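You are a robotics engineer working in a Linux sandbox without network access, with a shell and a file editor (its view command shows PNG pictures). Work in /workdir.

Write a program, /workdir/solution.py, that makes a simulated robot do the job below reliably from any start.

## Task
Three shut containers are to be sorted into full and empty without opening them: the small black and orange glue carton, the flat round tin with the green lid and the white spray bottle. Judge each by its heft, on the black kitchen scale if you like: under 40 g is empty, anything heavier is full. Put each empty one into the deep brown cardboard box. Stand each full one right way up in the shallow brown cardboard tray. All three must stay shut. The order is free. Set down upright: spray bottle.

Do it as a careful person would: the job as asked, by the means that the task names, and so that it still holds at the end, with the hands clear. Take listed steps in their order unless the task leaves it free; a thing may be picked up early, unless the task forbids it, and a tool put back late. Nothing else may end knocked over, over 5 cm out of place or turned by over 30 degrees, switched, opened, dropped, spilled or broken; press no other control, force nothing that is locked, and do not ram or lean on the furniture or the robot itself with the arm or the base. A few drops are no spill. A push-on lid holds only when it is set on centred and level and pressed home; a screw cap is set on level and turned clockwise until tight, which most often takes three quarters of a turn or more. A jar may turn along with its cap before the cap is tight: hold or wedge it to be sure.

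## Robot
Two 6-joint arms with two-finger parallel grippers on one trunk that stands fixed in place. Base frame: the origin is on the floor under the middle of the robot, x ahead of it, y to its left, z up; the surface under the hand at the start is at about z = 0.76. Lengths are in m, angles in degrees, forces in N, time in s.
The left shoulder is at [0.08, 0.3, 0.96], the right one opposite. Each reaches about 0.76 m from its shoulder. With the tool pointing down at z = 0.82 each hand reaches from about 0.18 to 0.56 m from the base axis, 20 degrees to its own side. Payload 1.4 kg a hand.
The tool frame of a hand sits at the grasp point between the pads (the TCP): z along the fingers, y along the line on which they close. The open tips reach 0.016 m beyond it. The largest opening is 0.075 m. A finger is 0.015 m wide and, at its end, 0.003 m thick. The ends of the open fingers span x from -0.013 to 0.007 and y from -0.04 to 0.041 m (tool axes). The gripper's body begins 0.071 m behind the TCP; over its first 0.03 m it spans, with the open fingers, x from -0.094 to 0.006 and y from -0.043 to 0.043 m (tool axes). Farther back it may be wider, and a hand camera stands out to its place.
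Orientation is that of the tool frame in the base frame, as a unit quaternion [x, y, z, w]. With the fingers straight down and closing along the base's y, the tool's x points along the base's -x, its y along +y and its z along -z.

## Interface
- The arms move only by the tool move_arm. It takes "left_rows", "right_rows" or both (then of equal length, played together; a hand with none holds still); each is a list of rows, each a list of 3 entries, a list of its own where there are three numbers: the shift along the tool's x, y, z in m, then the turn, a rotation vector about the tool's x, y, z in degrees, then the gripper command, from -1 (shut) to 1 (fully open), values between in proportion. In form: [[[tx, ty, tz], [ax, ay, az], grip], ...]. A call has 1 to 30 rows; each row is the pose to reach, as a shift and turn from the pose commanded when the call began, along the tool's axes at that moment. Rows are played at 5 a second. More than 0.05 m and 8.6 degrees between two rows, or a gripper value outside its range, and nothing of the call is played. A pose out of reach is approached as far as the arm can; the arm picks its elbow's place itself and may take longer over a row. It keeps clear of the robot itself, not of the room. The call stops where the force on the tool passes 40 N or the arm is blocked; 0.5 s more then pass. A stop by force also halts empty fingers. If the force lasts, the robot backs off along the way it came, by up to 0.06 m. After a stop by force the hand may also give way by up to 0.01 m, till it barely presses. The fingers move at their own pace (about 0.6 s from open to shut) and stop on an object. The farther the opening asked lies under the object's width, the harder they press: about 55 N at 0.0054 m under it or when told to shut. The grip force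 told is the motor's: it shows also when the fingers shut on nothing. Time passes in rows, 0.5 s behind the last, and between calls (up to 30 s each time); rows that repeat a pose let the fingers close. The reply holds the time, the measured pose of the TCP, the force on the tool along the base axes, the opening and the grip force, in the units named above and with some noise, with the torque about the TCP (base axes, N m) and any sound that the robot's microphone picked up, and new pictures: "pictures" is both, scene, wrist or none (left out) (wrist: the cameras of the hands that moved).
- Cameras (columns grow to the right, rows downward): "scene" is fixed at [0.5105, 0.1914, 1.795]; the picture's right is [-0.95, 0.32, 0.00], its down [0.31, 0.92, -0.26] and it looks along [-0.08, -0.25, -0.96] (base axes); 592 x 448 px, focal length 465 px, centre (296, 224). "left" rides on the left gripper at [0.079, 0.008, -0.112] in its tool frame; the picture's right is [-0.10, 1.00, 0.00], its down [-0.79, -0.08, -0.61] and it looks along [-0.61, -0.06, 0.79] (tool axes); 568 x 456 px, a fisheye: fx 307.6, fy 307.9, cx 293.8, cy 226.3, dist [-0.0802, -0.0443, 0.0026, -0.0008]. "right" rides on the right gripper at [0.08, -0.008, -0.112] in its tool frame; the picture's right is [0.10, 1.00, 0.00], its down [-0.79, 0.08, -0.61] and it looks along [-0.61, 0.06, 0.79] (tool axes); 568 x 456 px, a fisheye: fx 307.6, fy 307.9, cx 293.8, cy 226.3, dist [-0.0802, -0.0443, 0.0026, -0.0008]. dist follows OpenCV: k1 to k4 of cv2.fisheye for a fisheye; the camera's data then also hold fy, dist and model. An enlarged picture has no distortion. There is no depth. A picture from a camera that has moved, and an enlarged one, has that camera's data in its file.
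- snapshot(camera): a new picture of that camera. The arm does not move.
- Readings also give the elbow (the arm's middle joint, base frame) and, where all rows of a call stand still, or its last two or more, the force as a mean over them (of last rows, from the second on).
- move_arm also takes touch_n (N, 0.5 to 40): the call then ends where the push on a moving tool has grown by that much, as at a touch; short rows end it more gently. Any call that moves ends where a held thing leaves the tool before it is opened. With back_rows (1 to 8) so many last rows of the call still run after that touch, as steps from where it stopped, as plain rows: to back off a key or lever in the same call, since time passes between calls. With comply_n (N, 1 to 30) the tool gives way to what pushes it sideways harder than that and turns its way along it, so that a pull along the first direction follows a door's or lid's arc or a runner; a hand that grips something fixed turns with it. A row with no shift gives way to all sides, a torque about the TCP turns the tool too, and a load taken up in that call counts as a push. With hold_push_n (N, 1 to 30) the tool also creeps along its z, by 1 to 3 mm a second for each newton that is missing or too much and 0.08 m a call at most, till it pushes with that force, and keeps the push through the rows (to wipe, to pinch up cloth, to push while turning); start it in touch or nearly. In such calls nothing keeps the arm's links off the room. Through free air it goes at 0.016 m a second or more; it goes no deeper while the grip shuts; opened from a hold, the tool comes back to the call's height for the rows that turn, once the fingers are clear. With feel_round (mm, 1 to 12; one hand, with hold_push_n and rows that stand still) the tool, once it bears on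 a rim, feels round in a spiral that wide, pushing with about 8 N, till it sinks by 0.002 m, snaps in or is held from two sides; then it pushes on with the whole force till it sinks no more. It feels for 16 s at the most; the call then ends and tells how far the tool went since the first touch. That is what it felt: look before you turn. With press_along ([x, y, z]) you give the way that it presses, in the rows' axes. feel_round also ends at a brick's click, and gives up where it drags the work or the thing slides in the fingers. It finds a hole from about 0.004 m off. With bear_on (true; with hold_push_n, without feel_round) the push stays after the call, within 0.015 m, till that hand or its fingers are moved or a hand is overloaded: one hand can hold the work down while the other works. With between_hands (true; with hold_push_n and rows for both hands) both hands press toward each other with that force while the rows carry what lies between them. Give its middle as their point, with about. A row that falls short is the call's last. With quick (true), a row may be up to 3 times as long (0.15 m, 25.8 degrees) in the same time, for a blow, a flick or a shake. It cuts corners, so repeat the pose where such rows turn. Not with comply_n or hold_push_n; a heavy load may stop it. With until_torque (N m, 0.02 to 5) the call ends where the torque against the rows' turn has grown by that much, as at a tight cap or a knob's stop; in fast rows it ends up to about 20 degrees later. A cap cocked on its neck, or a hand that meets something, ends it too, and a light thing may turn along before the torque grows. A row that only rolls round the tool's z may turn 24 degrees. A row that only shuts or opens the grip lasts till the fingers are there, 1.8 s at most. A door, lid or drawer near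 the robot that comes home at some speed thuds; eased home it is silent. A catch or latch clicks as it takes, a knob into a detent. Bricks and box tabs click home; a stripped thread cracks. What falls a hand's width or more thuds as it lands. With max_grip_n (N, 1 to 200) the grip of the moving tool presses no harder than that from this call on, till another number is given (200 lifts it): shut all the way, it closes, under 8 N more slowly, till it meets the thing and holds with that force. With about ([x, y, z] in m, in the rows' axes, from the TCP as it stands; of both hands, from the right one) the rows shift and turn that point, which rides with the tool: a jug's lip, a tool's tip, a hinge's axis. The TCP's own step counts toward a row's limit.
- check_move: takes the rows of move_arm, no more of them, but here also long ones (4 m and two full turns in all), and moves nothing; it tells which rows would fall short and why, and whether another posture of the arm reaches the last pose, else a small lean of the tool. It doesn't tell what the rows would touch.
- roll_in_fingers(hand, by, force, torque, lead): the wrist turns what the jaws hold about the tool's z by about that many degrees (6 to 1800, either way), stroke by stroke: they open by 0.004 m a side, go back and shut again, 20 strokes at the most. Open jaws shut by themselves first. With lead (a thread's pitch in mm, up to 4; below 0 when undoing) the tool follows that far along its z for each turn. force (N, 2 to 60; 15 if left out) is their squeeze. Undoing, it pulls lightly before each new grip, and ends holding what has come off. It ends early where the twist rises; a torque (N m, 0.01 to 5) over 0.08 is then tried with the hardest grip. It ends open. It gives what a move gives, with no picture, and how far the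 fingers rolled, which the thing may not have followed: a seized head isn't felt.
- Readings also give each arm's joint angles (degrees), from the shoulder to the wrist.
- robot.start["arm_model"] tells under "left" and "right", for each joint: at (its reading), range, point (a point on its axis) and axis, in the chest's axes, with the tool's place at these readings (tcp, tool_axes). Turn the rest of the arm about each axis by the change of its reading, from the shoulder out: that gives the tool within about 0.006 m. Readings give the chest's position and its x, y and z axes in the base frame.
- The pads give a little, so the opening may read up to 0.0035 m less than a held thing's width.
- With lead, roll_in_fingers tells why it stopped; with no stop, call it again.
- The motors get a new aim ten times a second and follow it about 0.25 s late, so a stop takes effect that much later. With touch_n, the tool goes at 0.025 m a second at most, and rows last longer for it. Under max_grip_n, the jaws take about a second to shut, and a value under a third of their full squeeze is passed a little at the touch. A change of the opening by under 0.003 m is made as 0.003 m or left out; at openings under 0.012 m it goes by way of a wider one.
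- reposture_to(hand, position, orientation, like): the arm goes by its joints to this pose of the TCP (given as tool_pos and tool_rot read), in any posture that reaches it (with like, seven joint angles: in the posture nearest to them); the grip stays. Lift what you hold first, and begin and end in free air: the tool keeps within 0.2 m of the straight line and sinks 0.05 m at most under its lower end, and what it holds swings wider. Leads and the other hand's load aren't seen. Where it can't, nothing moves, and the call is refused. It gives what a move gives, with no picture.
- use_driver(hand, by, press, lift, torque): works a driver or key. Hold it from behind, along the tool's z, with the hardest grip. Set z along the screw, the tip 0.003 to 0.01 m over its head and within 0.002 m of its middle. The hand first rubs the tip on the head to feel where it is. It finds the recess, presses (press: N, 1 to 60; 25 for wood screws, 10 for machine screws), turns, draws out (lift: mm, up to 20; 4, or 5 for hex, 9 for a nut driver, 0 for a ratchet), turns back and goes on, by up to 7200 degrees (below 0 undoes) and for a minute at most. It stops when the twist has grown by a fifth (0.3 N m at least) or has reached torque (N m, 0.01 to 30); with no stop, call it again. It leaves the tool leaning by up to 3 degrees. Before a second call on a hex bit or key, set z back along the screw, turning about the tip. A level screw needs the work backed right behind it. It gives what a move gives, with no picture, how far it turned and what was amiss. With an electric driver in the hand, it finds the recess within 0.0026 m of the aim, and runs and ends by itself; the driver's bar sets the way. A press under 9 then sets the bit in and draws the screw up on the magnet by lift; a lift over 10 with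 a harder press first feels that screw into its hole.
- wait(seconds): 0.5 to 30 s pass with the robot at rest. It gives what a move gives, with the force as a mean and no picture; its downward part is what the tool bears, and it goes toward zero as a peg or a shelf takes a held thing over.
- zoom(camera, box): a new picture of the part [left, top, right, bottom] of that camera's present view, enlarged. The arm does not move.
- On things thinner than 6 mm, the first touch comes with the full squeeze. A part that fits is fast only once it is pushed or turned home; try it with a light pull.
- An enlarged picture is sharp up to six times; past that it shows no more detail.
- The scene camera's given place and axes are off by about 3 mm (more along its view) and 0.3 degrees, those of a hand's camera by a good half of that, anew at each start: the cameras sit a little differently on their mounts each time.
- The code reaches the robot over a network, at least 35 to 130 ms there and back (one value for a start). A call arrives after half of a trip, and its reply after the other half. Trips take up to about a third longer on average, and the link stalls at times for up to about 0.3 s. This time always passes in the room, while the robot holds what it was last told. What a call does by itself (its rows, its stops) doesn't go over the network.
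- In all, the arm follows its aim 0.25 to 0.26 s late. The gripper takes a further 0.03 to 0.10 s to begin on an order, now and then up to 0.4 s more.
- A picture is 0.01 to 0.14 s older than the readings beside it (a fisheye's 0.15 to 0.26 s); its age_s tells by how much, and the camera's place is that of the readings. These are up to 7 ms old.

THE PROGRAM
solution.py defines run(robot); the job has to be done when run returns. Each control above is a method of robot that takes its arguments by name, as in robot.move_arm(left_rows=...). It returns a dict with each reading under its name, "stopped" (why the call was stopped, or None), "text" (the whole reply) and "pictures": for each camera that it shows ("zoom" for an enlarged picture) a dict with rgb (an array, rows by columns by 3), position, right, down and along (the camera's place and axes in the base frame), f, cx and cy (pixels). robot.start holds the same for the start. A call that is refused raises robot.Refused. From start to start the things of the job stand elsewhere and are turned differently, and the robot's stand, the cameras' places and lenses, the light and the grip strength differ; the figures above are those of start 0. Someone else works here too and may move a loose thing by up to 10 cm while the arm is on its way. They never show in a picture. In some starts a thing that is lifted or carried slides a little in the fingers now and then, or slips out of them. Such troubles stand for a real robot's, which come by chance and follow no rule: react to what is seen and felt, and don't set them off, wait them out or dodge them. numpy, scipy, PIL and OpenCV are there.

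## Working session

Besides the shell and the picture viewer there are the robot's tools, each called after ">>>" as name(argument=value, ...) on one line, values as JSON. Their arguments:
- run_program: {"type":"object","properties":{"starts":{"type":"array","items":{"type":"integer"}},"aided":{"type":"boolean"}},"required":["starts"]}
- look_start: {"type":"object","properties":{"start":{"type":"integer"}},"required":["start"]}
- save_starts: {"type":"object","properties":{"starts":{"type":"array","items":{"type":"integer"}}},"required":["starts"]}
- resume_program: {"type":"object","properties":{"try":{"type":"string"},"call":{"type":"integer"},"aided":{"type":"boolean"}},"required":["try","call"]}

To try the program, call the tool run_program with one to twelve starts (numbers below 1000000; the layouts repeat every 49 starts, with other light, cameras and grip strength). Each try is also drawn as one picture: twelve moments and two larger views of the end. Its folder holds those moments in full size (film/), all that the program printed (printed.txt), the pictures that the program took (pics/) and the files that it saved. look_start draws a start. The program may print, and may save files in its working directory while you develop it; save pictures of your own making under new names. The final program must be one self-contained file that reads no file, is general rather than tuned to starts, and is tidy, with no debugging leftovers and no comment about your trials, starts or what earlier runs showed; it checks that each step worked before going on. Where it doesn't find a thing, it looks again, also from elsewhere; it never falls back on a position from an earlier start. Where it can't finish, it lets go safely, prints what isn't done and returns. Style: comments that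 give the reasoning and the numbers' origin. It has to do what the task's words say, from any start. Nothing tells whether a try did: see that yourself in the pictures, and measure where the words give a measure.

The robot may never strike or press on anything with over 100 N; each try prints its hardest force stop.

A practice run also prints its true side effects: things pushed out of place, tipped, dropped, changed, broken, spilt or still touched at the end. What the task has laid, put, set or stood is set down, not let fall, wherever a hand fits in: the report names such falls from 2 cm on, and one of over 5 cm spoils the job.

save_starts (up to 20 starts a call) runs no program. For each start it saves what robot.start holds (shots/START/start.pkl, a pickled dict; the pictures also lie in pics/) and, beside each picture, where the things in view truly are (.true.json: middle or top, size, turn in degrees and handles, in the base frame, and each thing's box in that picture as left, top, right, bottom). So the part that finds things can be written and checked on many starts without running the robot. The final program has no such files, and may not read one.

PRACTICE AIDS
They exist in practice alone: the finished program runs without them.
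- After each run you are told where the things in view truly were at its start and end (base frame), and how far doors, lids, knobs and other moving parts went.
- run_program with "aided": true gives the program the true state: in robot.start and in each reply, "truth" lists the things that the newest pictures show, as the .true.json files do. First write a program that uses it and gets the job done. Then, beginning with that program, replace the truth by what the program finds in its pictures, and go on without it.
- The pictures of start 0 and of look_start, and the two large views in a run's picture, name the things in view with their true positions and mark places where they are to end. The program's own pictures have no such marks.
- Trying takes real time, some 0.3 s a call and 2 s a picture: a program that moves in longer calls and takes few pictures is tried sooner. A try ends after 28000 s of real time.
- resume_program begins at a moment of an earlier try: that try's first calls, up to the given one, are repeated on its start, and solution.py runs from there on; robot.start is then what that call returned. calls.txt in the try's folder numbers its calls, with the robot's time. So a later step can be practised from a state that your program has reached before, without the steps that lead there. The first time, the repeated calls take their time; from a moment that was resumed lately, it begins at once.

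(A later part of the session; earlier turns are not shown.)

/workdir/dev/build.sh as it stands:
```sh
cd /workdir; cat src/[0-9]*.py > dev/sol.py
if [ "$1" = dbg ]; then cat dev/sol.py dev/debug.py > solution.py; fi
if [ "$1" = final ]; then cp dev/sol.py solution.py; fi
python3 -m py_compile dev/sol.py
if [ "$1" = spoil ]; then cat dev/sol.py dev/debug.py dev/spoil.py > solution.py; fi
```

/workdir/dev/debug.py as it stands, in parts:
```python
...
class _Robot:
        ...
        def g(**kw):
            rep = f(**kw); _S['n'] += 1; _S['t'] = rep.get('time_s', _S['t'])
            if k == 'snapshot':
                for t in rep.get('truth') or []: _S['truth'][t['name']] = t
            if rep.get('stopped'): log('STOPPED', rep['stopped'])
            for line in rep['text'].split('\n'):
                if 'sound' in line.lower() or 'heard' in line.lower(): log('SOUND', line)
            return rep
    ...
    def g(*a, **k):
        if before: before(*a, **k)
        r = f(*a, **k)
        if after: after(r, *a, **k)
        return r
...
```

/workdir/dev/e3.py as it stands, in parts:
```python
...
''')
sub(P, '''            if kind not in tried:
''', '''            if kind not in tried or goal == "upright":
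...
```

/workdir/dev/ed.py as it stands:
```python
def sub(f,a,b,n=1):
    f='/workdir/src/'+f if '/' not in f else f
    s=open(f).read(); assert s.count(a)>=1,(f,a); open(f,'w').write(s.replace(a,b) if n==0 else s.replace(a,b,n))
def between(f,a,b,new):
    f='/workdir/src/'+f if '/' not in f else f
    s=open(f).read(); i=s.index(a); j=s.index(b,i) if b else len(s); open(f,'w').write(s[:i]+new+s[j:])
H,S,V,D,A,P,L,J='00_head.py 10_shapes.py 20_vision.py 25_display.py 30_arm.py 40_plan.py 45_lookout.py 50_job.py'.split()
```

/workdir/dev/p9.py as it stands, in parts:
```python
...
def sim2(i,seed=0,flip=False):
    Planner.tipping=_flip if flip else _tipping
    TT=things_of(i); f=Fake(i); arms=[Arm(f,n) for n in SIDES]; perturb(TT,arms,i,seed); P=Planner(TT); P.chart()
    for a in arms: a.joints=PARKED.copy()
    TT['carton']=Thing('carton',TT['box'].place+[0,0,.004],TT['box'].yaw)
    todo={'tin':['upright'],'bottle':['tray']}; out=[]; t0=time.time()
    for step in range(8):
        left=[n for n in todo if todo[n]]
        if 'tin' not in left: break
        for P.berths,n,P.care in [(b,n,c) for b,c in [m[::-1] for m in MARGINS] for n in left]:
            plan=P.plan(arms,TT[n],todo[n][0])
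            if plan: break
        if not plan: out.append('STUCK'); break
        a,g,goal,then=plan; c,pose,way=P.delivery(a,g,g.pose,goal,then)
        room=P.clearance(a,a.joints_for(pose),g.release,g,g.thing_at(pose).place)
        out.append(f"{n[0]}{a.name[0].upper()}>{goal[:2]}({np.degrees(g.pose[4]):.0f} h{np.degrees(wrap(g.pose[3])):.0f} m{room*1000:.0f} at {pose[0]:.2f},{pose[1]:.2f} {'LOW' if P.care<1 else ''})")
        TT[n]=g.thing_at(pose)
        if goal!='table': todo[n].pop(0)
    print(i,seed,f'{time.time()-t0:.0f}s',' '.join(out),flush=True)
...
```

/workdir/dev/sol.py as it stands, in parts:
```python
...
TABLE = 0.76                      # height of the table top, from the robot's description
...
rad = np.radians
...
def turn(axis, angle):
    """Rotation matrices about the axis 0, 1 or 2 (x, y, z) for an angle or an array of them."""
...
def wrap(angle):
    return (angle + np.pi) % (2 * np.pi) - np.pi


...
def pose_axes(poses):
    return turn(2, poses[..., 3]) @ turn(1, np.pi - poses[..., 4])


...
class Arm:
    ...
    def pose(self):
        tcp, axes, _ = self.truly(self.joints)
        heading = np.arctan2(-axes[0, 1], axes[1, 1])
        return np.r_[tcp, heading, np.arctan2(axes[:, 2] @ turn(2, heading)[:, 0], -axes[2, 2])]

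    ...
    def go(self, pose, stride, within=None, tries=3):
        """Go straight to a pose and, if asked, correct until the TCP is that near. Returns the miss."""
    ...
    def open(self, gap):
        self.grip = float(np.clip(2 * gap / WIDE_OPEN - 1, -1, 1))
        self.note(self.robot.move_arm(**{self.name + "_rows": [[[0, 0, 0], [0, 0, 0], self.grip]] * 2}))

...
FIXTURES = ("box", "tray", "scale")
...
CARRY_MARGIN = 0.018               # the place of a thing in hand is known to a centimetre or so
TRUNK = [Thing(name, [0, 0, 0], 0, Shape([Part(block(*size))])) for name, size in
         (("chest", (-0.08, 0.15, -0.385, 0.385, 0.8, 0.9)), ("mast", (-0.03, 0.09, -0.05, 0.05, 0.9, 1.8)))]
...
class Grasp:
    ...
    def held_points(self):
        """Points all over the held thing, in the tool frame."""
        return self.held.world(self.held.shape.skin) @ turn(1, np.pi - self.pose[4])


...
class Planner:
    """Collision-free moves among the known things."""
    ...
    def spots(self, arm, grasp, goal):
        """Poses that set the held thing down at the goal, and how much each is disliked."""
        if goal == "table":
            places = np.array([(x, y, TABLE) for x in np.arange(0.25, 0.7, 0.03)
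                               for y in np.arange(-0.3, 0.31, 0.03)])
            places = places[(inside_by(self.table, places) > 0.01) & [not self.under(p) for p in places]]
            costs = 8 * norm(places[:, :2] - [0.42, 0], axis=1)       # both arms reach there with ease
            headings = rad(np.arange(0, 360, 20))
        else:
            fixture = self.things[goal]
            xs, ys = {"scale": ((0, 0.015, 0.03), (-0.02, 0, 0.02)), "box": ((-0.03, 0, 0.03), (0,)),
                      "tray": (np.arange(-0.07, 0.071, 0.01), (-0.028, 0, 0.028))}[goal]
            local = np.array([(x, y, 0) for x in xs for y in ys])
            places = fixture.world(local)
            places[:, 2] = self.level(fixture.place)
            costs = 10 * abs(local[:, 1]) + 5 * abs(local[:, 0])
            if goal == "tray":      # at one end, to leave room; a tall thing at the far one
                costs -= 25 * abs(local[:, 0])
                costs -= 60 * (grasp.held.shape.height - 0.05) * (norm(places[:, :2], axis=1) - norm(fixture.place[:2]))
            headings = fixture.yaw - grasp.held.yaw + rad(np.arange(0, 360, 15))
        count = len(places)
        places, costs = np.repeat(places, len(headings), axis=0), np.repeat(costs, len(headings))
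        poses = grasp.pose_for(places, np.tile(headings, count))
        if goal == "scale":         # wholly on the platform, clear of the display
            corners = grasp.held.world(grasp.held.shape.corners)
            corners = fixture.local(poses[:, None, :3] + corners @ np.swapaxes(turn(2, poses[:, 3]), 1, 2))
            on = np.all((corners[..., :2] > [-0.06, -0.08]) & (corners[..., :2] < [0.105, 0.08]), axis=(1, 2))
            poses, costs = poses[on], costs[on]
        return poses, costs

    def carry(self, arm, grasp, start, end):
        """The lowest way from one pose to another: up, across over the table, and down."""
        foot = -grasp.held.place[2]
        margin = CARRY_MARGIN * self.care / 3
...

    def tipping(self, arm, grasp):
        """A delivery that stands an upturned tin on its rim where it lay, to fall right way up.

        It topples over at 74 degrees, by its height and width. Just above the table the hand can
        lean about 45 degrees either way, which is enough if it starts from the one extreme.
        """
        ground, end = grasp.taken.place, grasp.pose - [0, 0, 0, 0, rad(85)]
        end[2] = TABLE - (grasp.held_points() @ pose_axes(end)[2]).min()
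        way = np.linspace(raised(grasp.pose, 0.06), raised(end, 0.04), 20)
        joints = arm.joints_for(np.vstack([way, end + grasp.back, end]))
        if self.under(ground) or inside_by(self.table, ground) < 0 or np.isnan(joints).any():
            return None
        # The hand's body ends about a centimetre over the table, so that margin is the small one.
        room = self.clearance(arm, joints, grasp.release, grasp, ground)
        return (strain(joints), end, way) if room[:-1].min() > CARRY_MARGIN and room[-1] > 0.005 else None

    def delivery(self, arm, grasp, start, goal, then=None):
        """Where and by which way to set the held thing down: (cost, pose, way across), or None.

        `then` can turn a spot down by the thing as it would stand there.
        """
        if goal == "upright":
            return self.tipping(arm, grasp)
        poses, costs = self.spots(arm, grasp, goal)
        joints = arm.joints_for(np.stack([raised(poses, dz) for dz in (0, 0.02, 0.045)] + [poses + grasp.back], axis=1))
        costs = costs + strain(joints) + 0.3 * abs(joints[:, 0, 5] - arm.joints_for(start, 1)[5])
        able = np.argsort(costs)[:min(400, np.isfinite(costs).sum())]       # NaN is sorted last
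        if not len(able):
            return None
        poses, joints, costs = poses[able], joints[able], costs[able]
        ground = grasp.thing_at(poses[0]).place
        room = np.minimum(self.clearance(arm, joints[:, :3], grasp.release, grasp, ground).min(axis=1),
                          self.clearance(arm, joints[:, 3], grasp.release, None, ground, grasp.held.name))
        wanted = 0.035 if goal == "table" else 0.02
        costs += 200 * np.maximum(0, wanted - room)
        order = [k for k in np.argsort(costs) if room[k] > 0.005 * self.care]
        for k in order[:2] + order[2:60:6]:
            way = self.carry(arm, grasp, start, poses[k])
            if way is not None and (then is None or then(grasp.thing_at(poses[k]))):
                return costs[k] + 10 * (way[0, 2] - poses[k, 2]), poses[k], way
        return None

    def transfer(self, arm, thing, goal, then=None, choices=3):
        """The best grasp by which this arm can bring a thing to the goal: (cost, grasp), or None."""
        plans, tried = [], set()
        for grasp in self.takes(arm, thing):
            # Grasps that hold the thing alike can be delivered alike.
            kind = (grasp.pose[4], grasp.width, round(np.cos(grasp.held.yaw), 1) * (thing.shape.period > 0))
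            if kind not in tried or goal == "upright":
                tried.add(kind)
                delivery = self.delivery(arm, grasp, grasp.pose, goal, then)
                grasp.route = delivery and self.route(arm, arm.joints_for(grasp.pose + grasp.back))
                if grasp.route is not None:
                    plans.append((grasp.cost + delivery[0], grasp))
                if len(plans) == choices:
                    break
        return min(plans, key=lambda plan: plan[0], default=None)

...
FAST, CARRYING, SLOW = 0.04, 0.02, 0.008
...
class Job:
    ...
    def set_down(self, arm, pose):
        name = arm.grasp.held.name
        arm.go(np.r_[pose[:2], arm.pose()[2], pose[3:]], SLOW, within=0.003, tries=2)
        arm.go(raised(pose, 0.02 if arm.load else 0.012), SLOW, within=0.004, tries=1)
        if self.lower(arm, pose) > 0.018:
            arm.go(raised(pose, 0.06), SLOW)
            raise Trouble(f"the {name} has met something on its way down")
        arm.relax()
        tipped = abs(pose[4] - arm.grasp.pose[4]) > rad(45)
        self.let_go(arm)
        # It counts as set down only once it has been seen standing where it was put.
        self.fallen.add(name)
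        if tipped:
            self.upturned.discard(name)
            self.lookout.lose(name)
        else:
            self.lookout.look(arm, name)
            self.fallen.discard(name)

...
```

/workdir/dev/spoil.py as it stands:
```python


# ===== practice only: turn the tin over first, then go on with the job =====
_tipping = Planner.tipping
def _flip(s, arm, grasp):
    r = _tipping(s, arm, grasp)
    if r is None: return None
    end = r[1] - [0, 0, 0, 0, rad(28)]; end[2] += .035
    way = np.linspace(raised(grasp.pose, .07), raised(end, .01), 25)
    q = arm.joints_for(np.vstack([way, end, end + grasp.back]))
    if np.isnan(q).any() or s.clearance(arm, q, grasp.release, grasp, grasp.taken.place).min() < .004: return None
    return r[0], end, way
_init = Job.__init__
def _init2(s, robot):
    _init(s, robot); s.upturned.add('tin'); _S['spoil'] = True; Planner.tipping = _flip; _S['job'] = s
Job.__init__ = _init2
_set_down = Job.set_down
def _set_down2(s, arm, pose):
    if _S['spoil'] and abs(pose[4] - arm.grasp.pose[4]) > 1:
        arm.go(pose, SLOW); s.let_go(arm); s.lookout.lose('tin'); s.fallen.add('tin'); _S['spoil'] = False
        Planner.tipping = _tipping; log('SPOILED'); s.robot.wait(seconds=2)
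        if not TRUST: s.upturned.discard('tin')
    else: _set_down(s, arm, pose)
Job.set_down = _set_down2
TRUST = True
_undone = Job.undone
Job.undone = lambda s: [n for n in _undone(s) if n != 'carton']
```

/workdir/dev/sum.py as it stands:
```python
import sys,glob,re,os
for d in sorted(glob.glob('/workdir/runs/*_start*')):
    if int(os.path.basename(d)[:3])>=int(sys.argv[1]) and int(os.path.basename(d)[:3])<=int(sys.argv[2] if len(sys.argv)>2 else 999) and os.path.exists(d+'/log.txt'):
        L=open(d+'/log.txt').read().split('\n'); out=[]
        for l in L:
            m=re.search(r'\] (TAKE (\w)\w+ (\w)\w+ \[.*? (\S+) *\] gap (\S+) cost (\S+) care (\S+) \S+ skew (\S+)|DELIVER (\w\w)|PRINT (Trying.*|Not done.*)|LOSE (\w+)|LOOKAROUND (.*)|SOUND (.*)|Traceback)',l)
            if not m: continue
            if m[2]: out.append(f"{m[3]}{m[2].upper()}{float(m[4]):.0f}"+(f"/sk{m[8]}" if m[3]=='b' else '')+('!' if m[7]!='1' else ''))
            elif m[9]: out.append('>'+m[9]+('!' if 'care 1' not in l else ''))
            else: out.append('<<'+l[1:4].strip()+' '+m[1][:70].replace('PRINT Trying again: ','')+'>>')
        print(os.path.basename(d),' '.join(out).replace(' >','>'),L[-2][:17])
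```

View /tmp/m.png

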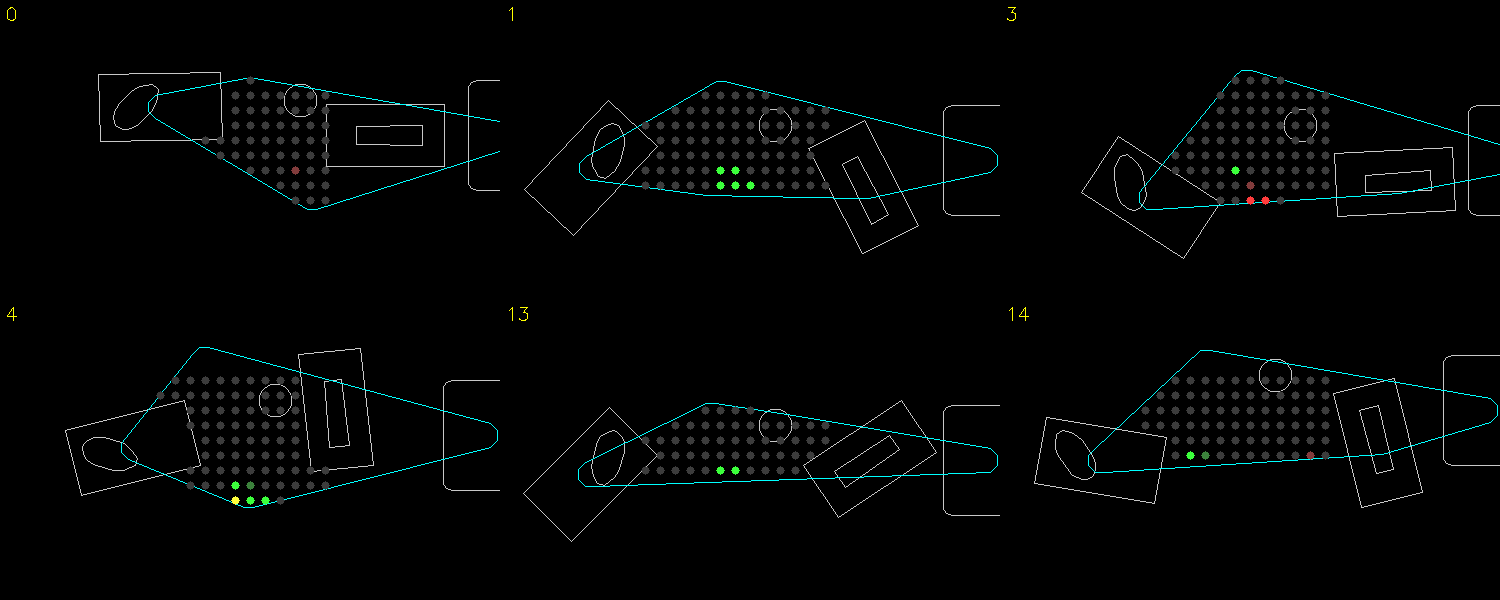

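```bash
cd /workdir/dev && cat > e4.py <<'EOF'
from ed import *
between(P, '    def tipping(self', '    def delivery(self', '')
sub(P, '''        if goal == "upright":
            return self.tipping(arm, grasp)
''', '')
sub(P, 'if kind not in tried or goal == "upright":', 'if kind not in tried:')
sub(P, '''        if goal == "table":
            places = np.array([(x, y, TABLE)''', '''        if goal not in FIXTURES:
            places = np.array([(x, y, TABLE)''')
sub(P, '''            poses, costs = poses[on], costs[on]
''', '''            poses, costs = poses[on], costs[on]
        if goal == "upright":       # on its rim, from where it falls 35 mm onwards
            poses[:, :3] -= 0.018 * turn(2, poses[:, 3])[..., 0]
            poses[:, 4] -= TIP_OVER
            poses[:, 2] = TABLE - (grasp.held_points() @ pose_axes(poses)[:, 2].T).min(axis=0)
''')
sub(P, '''TRUNK = [''', '''# By its height and width an upturned tin topples right way up once it is tipped by 74 degrees.
# Just over the table the hand can lean 45 degrees either way, which leaves little more than that.
TIP_OVER = rad(85)
TRUNK = [''')
sub(J, 'tipped = abs(pose[4] - arm.grasp.pose[4]) > rad(45)', 'tipped = arm.grasp.pose[4] - pose[4] > TIP_OVER / 2')
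s=open('spoil.py').read()
i,j=s.index('_tipping = Planner'),s.index('_init = Job')
s=s[:i]+'''_tipping = Planner.spots
def _flip(s, arm, grasp, goal):
    poses, costs = _tipping(s, arm, grasp, goal)
    if goal == 'upright': poses[:, 4] -= rad(30); poses[:, 2] += .04
    return poses, costs
'''+s[j:]
s=s.replace('Planner.tipping','Planner.spots').replace("arm.go(pose, SLOW); s.let_go","arm.go(pose, SLOW, within=.003); s.let_go")
open('spoil.py','w').write(s)
s=open('p9.py').read().replace('Planner.tipping','Planner.spots').replace("h{np.degrees(wrap(g.pose[3])):.0f}","h{np.degrees(wrap(pose[3])):.0f}"); open('p9.py','w').write(s)
EOF
python3 e4.py; cd ..; sh dev/build.sh spoil; cd dev; export OMP_NUM_THREADS=1 OPENBLAS_NUM_THREADS=1; (timeout 400 python3 p9.py "range(0,15)" 0 > /tmp/p0.txt 2>&1 & timeout 400 python3 p9.py "range(15,30)" 1 > /tmp/p1.txt 2>&1; wait); cat /tmp/p0.txt /tmp/p1.txt
```

```text
0 0 3s bL>tr(75 h-44 m20 at 0.59,0.23 ) tR>ta(25 h60 m17 at 0.46,-0.04 LOW) tR>up(45 h140 m18 at 0.48,-0.05 )
1 0 1s tR>up(45 h140 m18 at 0.45,-0.02 )
2 0 1s bL>tr(75 h-36 m20 at 0.54,0.24 ) tR>up(45 h-60 m17 at 0.42,0.02 )
3 0 1s tR>up(45 h-60 m18 at 0.42,0.02 )
4 0 2s tL>ta(45 h-60 m14 at 0.43,0.01 ) tL>up(45 h-140 m18 at 0.45,0.02 )
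5 0 0s tR>up(45 h-60 m18 at 0.42,0.02 )
6 0 1s tL>up(45 h-140 m17 at 0.39,0.05 )
7 0 0s tR>up(45 h140 m18 at 0.42,-0.02 )
8 0 1s tR>up(45 h140 m18 at 0.45,0.01 )
9 0 2s bL>tr(60 h24 m20 at 0.57,0.28 ) tL>up(45 h-120 m18 at 0.50,0.17 )
10 0 0s tR>up(45 h-60 m18 at 0.42,0.02 )
11 0 1s bR>tr(75 h57 m20 at 0.45,0.26 ) tL>up(45 h60 m18 at 0.45,-0.02 )
12 0 0s tR>up(45 h140 m18 at 0.48,-0.02 )
13 0 1s tR>up(38 h140 m8 at 0.48,-0.05 )
14 0 0s tR>up(38 h140 m8 at 0.51,-0.02 )
15 1 1s tR>up(45 h140 m18 at 0.42,-0.05 )
16 1 0s tR>up(45 h-60 m17 at 0.45,0.05 )
17 1 0s tL>up(45 h-140 m18 at 0.45,0.08 )
18 1 1s tR>up(45 h-60 m18 at 0.42,0.02 )
19 1 1s bL>tr(60 h38 m20 at 0.52,0.31 ) tL>up(45 h-120 m18 at 0.47,0.08 )
20 1 1s tR>up(45 h-60 m18 at 0.42,0.05 )
21 1 1s tR>up(45 h-60 m18 at 0.42,0.02 )
22 1 1s tR>up(45 h-60 m17 at 0.42,0.02 )
23 1 0s tR>up(45 h140 m18 at 0.45,-0.05 )
24 1 0s tR>up(45 h140 m17 at 0.48,-0.02 )
25 1 1s tR>up(45 h-60 m18 at 0.42,-0.07 )
26 1 0s tR>up(45 h140 m17 at 0.51,-0.05 )
27 1 0s tR>up(45 h-60 m18 at 0.42,0.08 )
28 1 1s tR>up(45 h120 m18 at 0.41,-0.11 )
29 1 0s tR>up(45 h140 m18 at 0.48,-0.02 )
```

>>> run_program(starts=[1,5,7,13,17,22], aided=true)

```text
start 1: the program ran to its end; ended at 535 s after 259 calls; force stops 0; side effects: none; picture: runs/032_start1/film.png
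truly, at the start (base frame, m): glue box middle [0.428, 0.083, 0.773], turned -32.0 degrees; packing box middle [0.427, -0.226, 0.802], turned 27.0 degrees; needle tin middle [0.55, -0.05, 0.768], turned 90.0 degrees; carton lid top [0.465, 0.319, 0.764], turned 137.0 degrees; spray bottle middle [0.614, 0.062, 0.895], turned -87.0 degrees; kitchen scale middle [0.48, -0.47, 0.769], turned -90.0 degrees; kitchen scale tare button middle [0.394, -0.525, 0.779], slid to -0.0 (shut 0.0, open 0.002); slotted base middle [0.67, -0.31, 0.763], turned 94.0 degrees; glue box flap middle [0.385, 0.109, 0.777], turned to 90.0 degrees (shut 90.0, open 0.0); tin lid middle [0.55, -0.05, 0.774], turned 90.0 degrees; engraved panel middle [0.708, -0.473, 0.761], turned 96.0 degrees; spray bottle trigger middle [0.612, 0.099, 0.985], turned to -0.0 degrees (shut 0.0, open 20.0); box lid middle [0.465, 0.319, 0.772], turned 137.0 degrees; napkin holder middle [0.715, -0.075, 0.797], turned 93.0 degrees; plain panel middle [0.698, -0.597, 0.761], turned 85.0 degrees
truly, at the end (base frame, m): glue box middle [0.428, 0.083, 0.773], turned -32.0 degrees; packing box middle [0.427, -0.226, 0.802], turned 27.0 degrees; needle tin middle [0.501, 0.29, 0.771], turned 108.0 degrees; carton lid top [0.465, 0.319, 0.764], turned 137.0 degrees; spray bottle middle [0.441, 0.354, 0.899], turned 1.0 degrees; spray bottle trigger middle [0.404, 0.353, 0.989], turned to -0.0 degrees (shut 0.0, open 20.0)
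truly, parts that move: kitchen scale tare button slides from 0 (shut) to 2 (open) mm: -0 at the start, -0 to -0 on the way, -0 at the end; glue box flap turns from 90 (shut) to 0 (open) degrees: 90 at the start, 90 to 90 on the way, 90 at the end; spray bottle trigger turns from 0 (shut) to 20 (open) degrees: -0 at the start, -0 to -0 on the way, -0 at the end
calls 259 time 534.8 cpu 80

start 5: the program ran to its end; ended at 485 s after 265 calls; force stops 0; side effects: none; picture: runs/032_start5/film.png
truly, at the start (base frame, m): glue box middle [0.4, 0.014, 0.773], turned -69.0 degrees; packing box middle [0.475, -0.241, 0.802], turned -4.0 degrees; needle tin middle [0.6, -0.05, 0.768], turned 90.0 degrees; carton lid top [0.506, 0.301, 0.764], turned 49.0 degrees; spray bottle middle [0.674, 0.049, 0.895], turned -162.0 degrees; box lid middle [0.506, 0.301, 0.772], turned 49.0 degrees; kitchen scale middle [0.53, -0.47, 0.769], turned -90.0 degrees; kitchen scale tare button middle [0.444, -0.525, 0.779], slid to -0.0 (shut 0.0, open 0.002); glue box flap middle [0.381, 0.061, 0.777], turned to 90.0 degrees (shut 90.0, open 0.0); mixing cup middle [0.7, 0.3, 0.781], turned 90.0 degrees; tin lid middle [0.6, -0.05, 0.774], turned 90.0 degrees; slotted base middle [0.72, -0.31, 0.763], turned 94.0 degrees; glue cap middle [0.77, 0.356, 0.771], turned -144.0 degrees; napkin holder middle [0.765, 0.175, 0.797], turned 88.0 degrees; spray bottle trigger middle [0.709, 0.06, 0.985], turned to -0.0 degrees (shut 0.0, open 20.0); engraved panel middle [0.758, -0.473, 0.761], turned 96.0 degrees
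truly, at the end (base frame, m): glue box middle [0.4, 0.014, 0.773], turned -69.0 degrees; packing box middle [0.475, -0.241, 0.802], turned -4.0 degrees; carton lid top [0.506, 0.301, 0.764], turned 49.0 degrees; spray bottle middle [0.551, 0.337, 0.899], turned -162.0 degrees
truly, parts that move: kitchen scale tare button slides from 0 (shut) to 2 (open) mm: -0 at the start, -0 to -0 on the way, -0 at the end; glue box flap turns from 90 (shut) to 0 (open) degrees: 90 at the start, 90 to 90 on the way, 90 at the end; spray bottle trigger turns from 0 (shut) to 20 (open) degrees: -0 at the start, -0 to -0 on the way, -0 at the end
calls 265 time 484.0 cpu 77

start 7: the program ran to its end; ended at 851 s after 421 calls; force stops 0; side effects: none; picture: runs/032_start7/film.png
truly, at the start (base frame, m): glue box middle [0.379, 0.043, 0.773], turned -94.0 degrees; packing box middle [0.418, -0.172, 0.802], turned -22.0 degrees; needle tin middle [0.55, 0.0, 0.768], turned 90.0 degrees; carton lid top [0.52, 0.353, 0.764], turned 96.0 degrees; spray bottle middle [0.595, 0.094, 0.895], turned -5.0 degrees; kitchen scale middle [0.48, -0.42, 0.769], turned -90.0 degrees; box lid middle [0.52, 0.353, 0.772], turned 96.0 degrees; kitchen scale tare button middle [0.394, -0.475, 0.779], slid to -0.0 (shut 0.0, open 0.002); glue box flap middle [0.382, 0.093, 0.777], turned to 90.0 degrees (shut 90.0, open 0.0); spray bottle trigger middle [0.558, 0.098, 0.985], turned to -0.0 degrees (shut 0.0, open 20.0); mixing cup middle [0.65, 0.35, 0.781], turned 90.0 degrees; slotted base middle [0.67, -0.26, 0.763], turned 94.0 degrees; napkin holder middle [0.715, 0.225, 0.797], turned 88.0 degrees; tin lid middle [0.55, 0.0, 0.774], turned 90.0 degrees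; engraved panel middle [0.708, -0.423, 0.761], turned 96.0 degrees; napkin holder middle [0.728, 0.1, 0.797], turned 86.0 degrees
truly, at the end (base frame, m): glue box middle [0.379, 0.043, 0.773], turned -94.0 degrees; packing box middle [0.418, -0.172, 0.802], turned -22.0 degrees; needle tin middle [0.525, 0.285, 0.771], turned -4.0 degrees; carton lid top [0.52, 0.353, 0.764], turned 96.0 degrees; spray bottle middle [0.512, 0.385, 0.899], turned 51.0 degrees
truly, parts that move: kitchen scale tare button slides from 0 (shut) to 2 (open) mm: -0 at the start, -0 to -0 on the way, -0 at the end; glue box flap turns from 90 (shut) to 0 (open) degrees: 90 at the start, 90 to 90 on the way, 90 at the end; spray bottle trigger turns from 0 (shut) to 20 (open) degrees: -0 at the start, -0 to -0 on the way, -0 at the end
calls 421 time 850.5 cpu 127

start 13: the program ran to its end; ended at 539 s after 256 calls; force stops 0; side effects: none; picture: runs/032_start13/film.png
truly, at the start (base frame, m): glue box middle [0.471, 0.004, 0.773], turned 84.0 degrees; packing box middle [0.483, -0.239, 0.802], turned -56.0 degrees; needle tin middle [0.55, -0.05, 0.768], turned 90.0 degrees; carton lid top [0.452, 0.32, 0.764], turned -45.0 degrees; spray bottle middle [0.568, 0.081, 0.895], turned -50.0 degrees; box lid middle [0.452, 0.32, 0.772], turned -45.0 degrees; kitchen scale middle [0.48, -0.47, 0.769], turned -90.0 degrees; kitchen scale tare button middle [0.394, -0.525, 0.779], slid to -0.0 (shut 0.0, open 0.002); spray bottle trigger middle [0.545, 0.109, 0.985], turned to -0.0 degrees (shut 0.0, open 20.0); mixing cup middle [0.65, 0.3, 0.781], turned 90.0 degrees; glue box flap middle [0.465, -0.046, 0.777], turned to 90.0 degrees (shut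 90.0, open 0.0); slotted base middle [0.67, -0.31, 0.763], turned 94.0 degrees; tin lid middle [0.55, -0.05, 0.774], turned 90.0 degrees; glue cap middle [0.72, 0.356, 0.771], turned -144.0 degrees; napkin holder middle [0.715, 0.175, 0.797], turned 88.0 degrees; engraved panel middle [0.708, -0.473, 0.761], turned 96.0 degrees
truly, at the end (base frame, m): glue box middle [0.471, 0.004, 0.773], turned 84.0 degrees; packing box middle [0.483, -0.239, 0.802], turned -56.0 degrees; needle tin middle [0.402, 0.37, 0.771], turned 51.0 degrees; carton lid top [0.452, 0.32, 0.764], turned -46.0 degrees; spray bottle middle [0.491, 0.282, 0.899], turned -15.0 degrees
truly, parts that move: kitchen scale tare button slides from 0 (shut) to 2 (open) mm: -0 at the start, -0 to -0 on the way, -0 at the end; spray bottle trigger turns from 0 (shut) to 20 (open) degrees: -0 at the start, -0 to -0 on the way, -0 at the end; glue box flap turns from 90 (shut) to 0 (open) degrees: 90 at the start, 90 to 90 on the way, 90 at the end
calls 256 time 538.4 cpu 122

start 17: the program ran to its end; ended at 454 s after 230 calls; force stops 0; side effects: none; picture: runs/032_start17/film.png
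truly, at the start (base frame, m): glue box middle [0.373, -0.066, 0.773], turned -2.0 degrees; packing box middle [0.476, -0.244, 0.802], turned 100.0 degrees; needle tin middle [0.55, -0.05, 0.768], turned 90.0 degrees; carton lid top [0.469, 0.242, 0.764], turned -31.0 degrees; spray bottle middle [0.618, 0.073, 0.895], turned -177.0 degrees; box lid middle [0.469, 0.242, 0.772], turned -31.0 degrees; kitchen scale middle [0.48, -0.47, 0.769], turned -90.0 degrees; kitchen scale tare button middle [0.394, -0.525, 0.779], slid to -0.0 (shut 0.0, open 0.002); glue box flap middle [0.323, -0.065, 0.777], turned to 90.0 degrees (shut 90.0, open 0.0); mixing cup middle [0.65, 0.3, 0.781], turned 90.0 degrees; slotted base middle [0.67, -0.31, 0.763], turned 94.0 degrees; tin lid middle [0.55, -0.05, 0.774], turned 90.0 degrees; glue cap middle [0.72, 0.356, 0.771], turned -144.0 degrees; napkin holder middle [0.715, 0.175, 0.797], turned 88.0 degrees; spray bottle trigger middle [0.655, 0.075, 0.985], turned to -0.0 degrees (shut 0.0, open 20.0); engraved panel middle [0.708, -0.473, 0.761], turned 96.0 degrees
truly, at the end (base frame, m): glue box middle [0.373, -0.066, 0.773], turned -2.0 degrees; packing box middle [0.476, -0.244, 0.802], turned 100.0 degrees; carton lid top [0.47, 0.242, 0.764], turned -31.0 degrees; spray bottle middle [0.511, 0.213, 0.899], turned -167.0 degrees
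truly, parts that move: kitchen scale tare button slides from 0 (shut) to 2 (open) mm: -0 at the start, -0 to -0 on the way, -0 at the end; glue box flap turns from 90 (shut) to 0 (open) degrees: 90 at the start, 90 to 90 on the way, 90 at the end; spray bottle trigger turns from 0 (shut) to 20 (open) degrees: -0 at the start, -0 to -0 on the way, -0 at the end
calls 230 time 454.2 cpu 74

start 22: the program ran to its end; ended at 523 s after 263 calls; force stops 0; side effects: none; picture: runs/032_start22/film.png
truly, at the start (base frame, m): glue box middle [0.354, 0.062, 0.773], turned 84.0 degrees; packing box middle [0.454, -0.222, 0.802], turned -5.0 degrees; needle tin middle [0.55, 0.0, 0.768], turned 90.0 degrees; carton lid top [0.493, 0.398, 0.764], turned -78.0 degrees; spray bottle middle [0.578, 0.103, 0.895], turned 1.0 degrees; box lid middle [0.493, 0.398, 0.772], turned -78.0 degrees; kitchen scale middle [0.48, -0.42, 0.769], turned -90.0 degrees; kitchen scale tare button middle [0.394, -0.475, 0.779], slid to -0.0 (shut 0.0, open 0.002); spray bottle trigger middle [0.542, 0.103, 0.985], turned to -0.0 degrees (shut 0.0, open 20.0); mixing cup middle [0.65, 0.35, 0.781], turned 90.0 degrees; slotted base middle [0.67, -0.26, 0.763], turned 94.0 degrees; glue box flap middle [0.348, 0.012, 0.777], turned to 90.0 degrees (shut 90.0, open 0.0); napkin holder middle [0.715, 0.225, 0.797], turned 88.0 degrees; tin lid middle [0.55, 0.0, 0.774], turned 90.0 degrees; engraved panel middle [0.708, -0.423, 0.761], turned 96.0 degrees; glue cap middle [0.72, 0.406, 0.771], turned -144.0 degrees
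truly, at the end (base frame, m): glue box middle [0.354, 0.062, 0.773], turned 84.0 degrees; packing box middle [0.454, -0.222, 0.802], turned -5.0 degrees; spray bottle middle [0.483, 0.442, 0.899], turned 58.0 degrees; spray bottle trigger middle [0.463, 0.411, 0.989], turned to -0.0 degrees (shut 0.0, open 20.0)
truly, parts that move: kitchen scale tare button slides from 0 (shut) to 2 (open) mm: -0 at the start, -0 to -0 on the way, -0 at the end; spray bottle trigger turns from 0 (shut) to 20 (open) degrees: -0 at the start, -0 to -0 on the way, -0 at the end; glue box flap turns from 90 (shut) to 0 (open) degrees: 90 at the start, 90 to 90 on the way, 90 at the end
calls 263 time 523.0 cpu 80
```

```bash
cd /workdir && python3 dev/sum.py 32 32 | cut -c1-700; for s in 1 7; do grep -v creep runs/032_start$s/log.txt | grep "TAKE\|DELIVER\|SPOIL\|look.* tin d\|LOWERED\|PRINT\|SOUND\|^.\{24\}  *tin" | sed 's/dpose.*tin:/tin:/' | cut -c1-150 | head -$((s==1?22:60)); echo; done
```

```text
032_start1 tL31>ta tR45>up <<78 LOSE tin>> tR45>up <<103 LOSE tin>> tR25>sc tR25>ta tL25>tr bL60/sk20>tr [259 534.8 c 80] 
032_start13 bL60/sk0>tr tR45!>up! <<115 LOSE tin>> tL31>ta tR45!>up <<172 LOSE tin>> tR25>sc tR25!>ta! tL31!>tr! [256 538.4 c122] 
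032_start17 tR45>up! <<56 LOSE tin>> <<62 LOOKAROUND ['tin']>> tL45>up <<86 LOSE tin>> tR25>sc tR25>ta tL25>tr bL60/sk-180>tr [230 454.2 c 74] 
032_start22 tR38>ta tR45>up <<81 LOSE tin>> tR45>up <<109 LOSE tin>> tR25>sc tR25>ta tL25>tr bL60/sk0>tr [263 523.0 c 80] 
032_start5 tR38>ta tL45>up <<79 LOSE tin>> tL45>up <<104 LOSE tin>> tR25>sc tR25>ta tL18>tr bL75/sk-180>tr [265 484.0 c 77] 
032_start7 bL60/sk0 <<56 the bottle has slipped out.>> <<56 LOSE bottle>> bL60/sk0>tr <<137 LOSE bottle>> tL45>up <<157 LOSE tin>> <<163 LOOKAROUND ['tin']>> tL45>up <<181 the tin has slipped out.>> <<181 LOSE tin>> tL45 <<199 the tin has slipped out.>> <<199 LOSE tin>> <<205 LOOKAROUND ['tin']>> tL45>up <<228 LOSE tin>> tR25>sc <<245 the tin has slipped out.>> <<245 LOSE tin>> <<246 the right arm can't reach along its way.>> tR25>sc <<262 the tin has slipped out.>> <<262 LOSE tin>> <<263 the right arm can't reach along its way.>> <<266 LOOKAROUND ['tin']>> tR25>sc <<284 the tin has slipped out.>> <<284 LOSE tin>> <<289 LOOKAROUND ['tin']>> tR38 <<298 LOSE tin>> <<298 the tin isn't where it 
[ 37  86.8 c 31] TAKE left tin [540.7 -40.1 780.3 -35.3  31. ] gap 0.075 cost 1.5 care 1 bottle skew -35
[ 40  99.2 c 33] look left tin tin:1.00/1.00 tin[546.8 -45.1 760. ]@0 err[-3.2  4.9  0. ]@0
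[ 43 105.0 c 34] look left tin tin:1.00/1.00 tin[546.9 -46.  760. ]@0 err[-3.1  4.   0. ]@0
[ 47 114.7 c 35] DELIVER table [424.2 -25.2 777.2 -40.   31.1] height 56 care 1 bottle
[ 52 124.8 c 35] LOWERED -0.0
[ 56 130.1 c 37] look left tin tin:1.00/1.00 tin[431.4 -28.8 760. ]@-5 err[-3.6  4.2  0. ]@-0
[ 60 144.1 c 38] TAKE right tin [424.6 -33.8 779.3  36.1  45. ] gap 0.075 cost 1.1 care 1 bottle skew 41
[ 63 153.4 c 41] look right tin tin:0.95/1.00 tin[432.5 -27.4 760. ]@-5 err[-2.5  5.6  0. ]@-0
[ 66 160.3 c 43] look right tin tin:0.96/1.00 tin[432.3 -28.  760. ]@-5 err[-2.7  5.   0. ]@-0
[ 70 170.7 c 43] DELIVER upright [451.6 -78.1 843.3 140.  -70.1] height 15 care 1 bottle
[ 78 192.4 c 43] SPOILED
[ 84 205.5 c 44] TAKE right tin [411.2 -45.3 779.3  15.6  45. ] gap 0.075 cost 1.4 care 1 bottle skew 16
[ 87 215.3 c 47] look right tin tin:0.88/1.00 tin[417.9 -44.3 760. ]@0 err[-5.1  5.7  9. ]@0
[ 90 221.9 c 49] look right tin tin:0.75/1.00 tin[417.4 -44.4 760. ]@0 err[-5.6  5.6  9. ]@0
[ 94 233.3 c 49] DELIVER upright [451.2 -77.8 802.8 140.  -40.1] height 30 care 1 bottle
[100 249.6 c 50] LOWERED 4.6
[108 266.2 c 51] TAKE right tin [424.3 -61.  780.5  33.3  25. ] gap 0.075 cost 0.6 care 1 bottle skew 33
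[111 276.8 c 53] look right tin tin:0.94/1.00 tin[431.3 -57.  760. ]@0 err[-1.7  6.   0. ]@0
[114 283.4 c 56] look right tin tin:0.94/1.00 tin[431.1 -56.7 760. ]@0 err[-1.9  6.3  0. ]@0
[118 294.0 c 56] DELIVER scale [ 469.2 -465.1  795.8  -26.7   24.9] height 94 care 1 bottle
[126 315.4 c 56] LOWERED 0.5
[130 320.7 c 57] look right tin tin:1.00/1.00 tin[ 480.6 -473.5  778. ]@-60 err[-3.4  1.5  0. ]@-0

[ 39  81.1 c 32] TAKE left bottle [ 597.9   98.3 1008.1   -4.7   60. ] gap 0.075 cost 0.0 care 1 bottle skew 0
[ 56 109.4 c 34] PRINT Trying again: the bottle has slipped out.
[ 64 120.8 c 36] TAKE left bottle [ 586.7  103.2 1008.1   -6.    60. ] gap 0.075 cost 1.0 care 1 bottle skew 0
[ 81 149.0 c 38] PRINT The bottle weighs about 817 g.
[ 81 149.0 c 38] DELIVER tray [ 509.6  401.  1012.2   51.9   60.1] height 52 care 1 bottle
[125 182.2 c 39] LOWERED -1.2
[138 198.2 c 41] TAKE left tin [546.2  11.8 779.3 -50.9  45. ] gap 0.075 cost 1.4 care 1 bottle skew -51
[141 208.4 c 41] look left tin tin:1.00/1.00 tin[558.9   4.1 760. ]@0 err[8.9 4.1 0. ]@0
[144 213.0 c 42] look left tin tin:1.00/1.00 tin[560.8   5.1 760. ]@0 err[10.8  5.1  0. ]@0
[148 221.5 c 42] DELIVER upright [ 563.4  173.2  841.9 -120.   -70. ] height 17 care 1 bottle
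[157 241.1 c 43] SPOILED
[167 268.8 c 46] TAKE left tin [524.  142.1 779.3 -18.8  45. ] gap 0.075 cost 1.1 care 1 bottle skew -19
[170 278.6 c 47] look left tin tin:0.76/1.00 tin[536. 141. 760.]@0 err[-23. -28. -30.]@0
[173 283.8 c 49] look left tin tin:0.90/1.00 tin[536.2 140.9 760. ]@0 err[-22.8 -28.1 -30. ]@0
[179 296.1 c 49] DELIVER upright [484.7  29.7 805.3  80.  -40.7] height 27 care 1 bottle
[181 298.9 c 49] PRINT Trying again: the tin has slipped out.
[188 312.3 c 50] TAKE left tin [505.5 152.9 779.3 -18.3  45. ] gap 0.075 cost 1.1 care 1 bottle skew -18
[191 323.4 c 51] look left tin tin:0.76/1.00 tin[516.5 152.  760. ]@0 err[-42.5 -17.  -30. ]@0
[194 328.4 c 52] look left tin tin:0.79/1.00 tin[517.2 152.3 760. ]@0 err[-41.8 -16.7 -30. ]@0
[199 338.5 c 52] PRINT Trying again: the tin has slipped out.
[209 367.1 c 56] TAKE left tin [504.1 155.9 779.3 -38.3  45. ] gap 0.075 cost 1.4 care 1 bottle skew -38
[212 378.4 c 57] look left tin tin:0.85/1.00 tin[512.9 152.2 760. ]@0 err[3.9 6.2 9. ]@0
[215 384.0 c 59] look left tin tin:0.81/1.00 tin[513.  150.9 760. ]@0 err[4.  4.9 9. ]@0
[219 393.5 c 59] DELIVER upright [485.1  32.3 802.6  80.  -40.2] height 30 care 1 bottle
[225 409.2 c 59] LOWERED 4.2
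[233 423.5 c 60] TAKE right tin [479.6  65.9 780.5  41.1  25. ] gap 0.075 cost 0.4 care 1 bottle skew 41
[236 432.0 c 62] look right tin tin:0.86/1.00 tin[484.5  70.1 760. ]@0 err[1.5 5.1 0. ]@0
[239 438.2 c 65] look right tin tin:0.95/1.00 tin[484.7  68.8 760. ]@0 err[1.7 3.8 0. ]@0
[243 448.3 c 65] DELIVER scale [ 476.7 -415.8  799.   -18.9   25.3] height 94 care 1 bottle
[245 451.3 c 65] PRINT Trying again: the tin has slipped out.
[246 453.9 c 65] PRINT Trying again: the right arm can't reach along its way.
[250 460.8 c 65] TAKE right tin [480.3  68.  780.5  21.   25. ] gap 0.075 cost 0.8 care 1 bottle skew 21
[253 469.3 c 68] look right tin tin:0.96/1.00 tin[486.6  69.6 760. ]@0 err[1.6 4.6 0. ]@0
[256 475.1 c 70] look right tin tin:0.98/1.00 tin[486.6  69.5 760. ]@0 err[1.6 4.5 0. ]@0
[260 484.6 c 70] DELIVER scale [ 476.9 -413.4  797.8  -39.    24.7] height 94 care 1 bottle
[262 487.4 c 70] PRINT Trying again: the tin has slipped out.
[263 489.4 c 70] PRINT Trying again: the right arm can't reach along its way.
[272 514.1 c 72] TAKE right tin [478.4  64.  780.5  61.2  25. ] gap 0.075 cost 0.8 care 1 bottle skew 61
[275 522.1 c 74] look right tin tin:0.97/1.00 tin[479.   70.4 760. ]@0 err[2.  4.4 0. ]@0
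[278 527.3 c 75] look right tin tin:0.95/1.00 tin[479.1  70.7 760. ]@0 err[2.1 4.7 0. ]@0
[282 536.2 c 75] DELIVER scale [ 475.4 -417.8  796.     1.2   25.1] height 94 care 1 bottle
[284 539.7 c 75] PRINT Trying again: the tin has slipped out.
[295 568.1 c 78] TAKE right tin [ 647.6 -220.2  779.9   38.1   38. ] gap 0.075 cost 1.3 care 1 bottle skew 38
[298 575.9 c 80] PRINT Trying again: the tin isn't where it was.
[306 598.0 c 82] TAKE right tin [480.9  68.6 780.5  81.6  25. ] gap 0.075 cost 1.1 care 1 bottle skew 82
[309 606.1 c 84] look right tin tin:0.97/1.00 tin[481.4  68.6 760. ]@0 err[2.4 4.6 0. ]@0
[312 612.5 c 86] look right tin tin:1.00/1.00 tin[483.8  67.7 760. ]@0 err[4.8 3.7 0. ]@0
[316 621.4 c 86] DELIVER scale [ 475.9 -420.1  797.5   21.6   25.1] height 94 care 1 bottle
[323 638.1 c 88] LOWERED -1.3
[327 643.0 c 91] look right tin tin:1.00/1.00 tin[ 481.5 -419.3  778. ]@-60 err[1.5 1.7 0. ]@-0
[332 648.9 c 94] look right tin tin:0.92/1.00 tin[ 483.3 -419.   778. ]@-60 err[3.3 2.  0. ]@-0
[332 648.9 c 94] PRINT The tin weighs 57 g.
[336 656.8 c 96] TAKE right tin [ 475.3 -412.3  798.5  -15.1   25. ] gap 0.075 cost 0.4 care 1 bottle skew -15
[338 664.1 c 98] look right tin tin:1.00/1.00 tin[ 480.5 -417.5  778. ]@0 err[0.5 3.5 0. ]@0
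[341 669.4 c100] look right tin tin:1.00/1.00 tin[ 480.  -418.7  778. ]@0 err[-0.   2.3  0. ]@0
[345 678.9 c101] DELIVER table [453.7  27.7 779.3  20.   25. ] height 112 care 1 bottle
[347 683.3 c101] PRINT Trying again: the tin has slipped out.
[353 692.3 c104] TAKE right tin [ 472.3 -412.1  798.   -15.2   10. ] gap 0.075 cost 0.7 care 1 bottle skew -15
[355 699.6 c105] look right tin tin:1.00/1.00 tin[ 475.9 -416.8  778. ]@0 err[0.9 3.2 0. ]@0
[358 704.8 c106] look right tin tin:1.00/1.00 tin[ 475.5 -417.1  778. ]@0 err[0.5 2.9 0. ]@0
```

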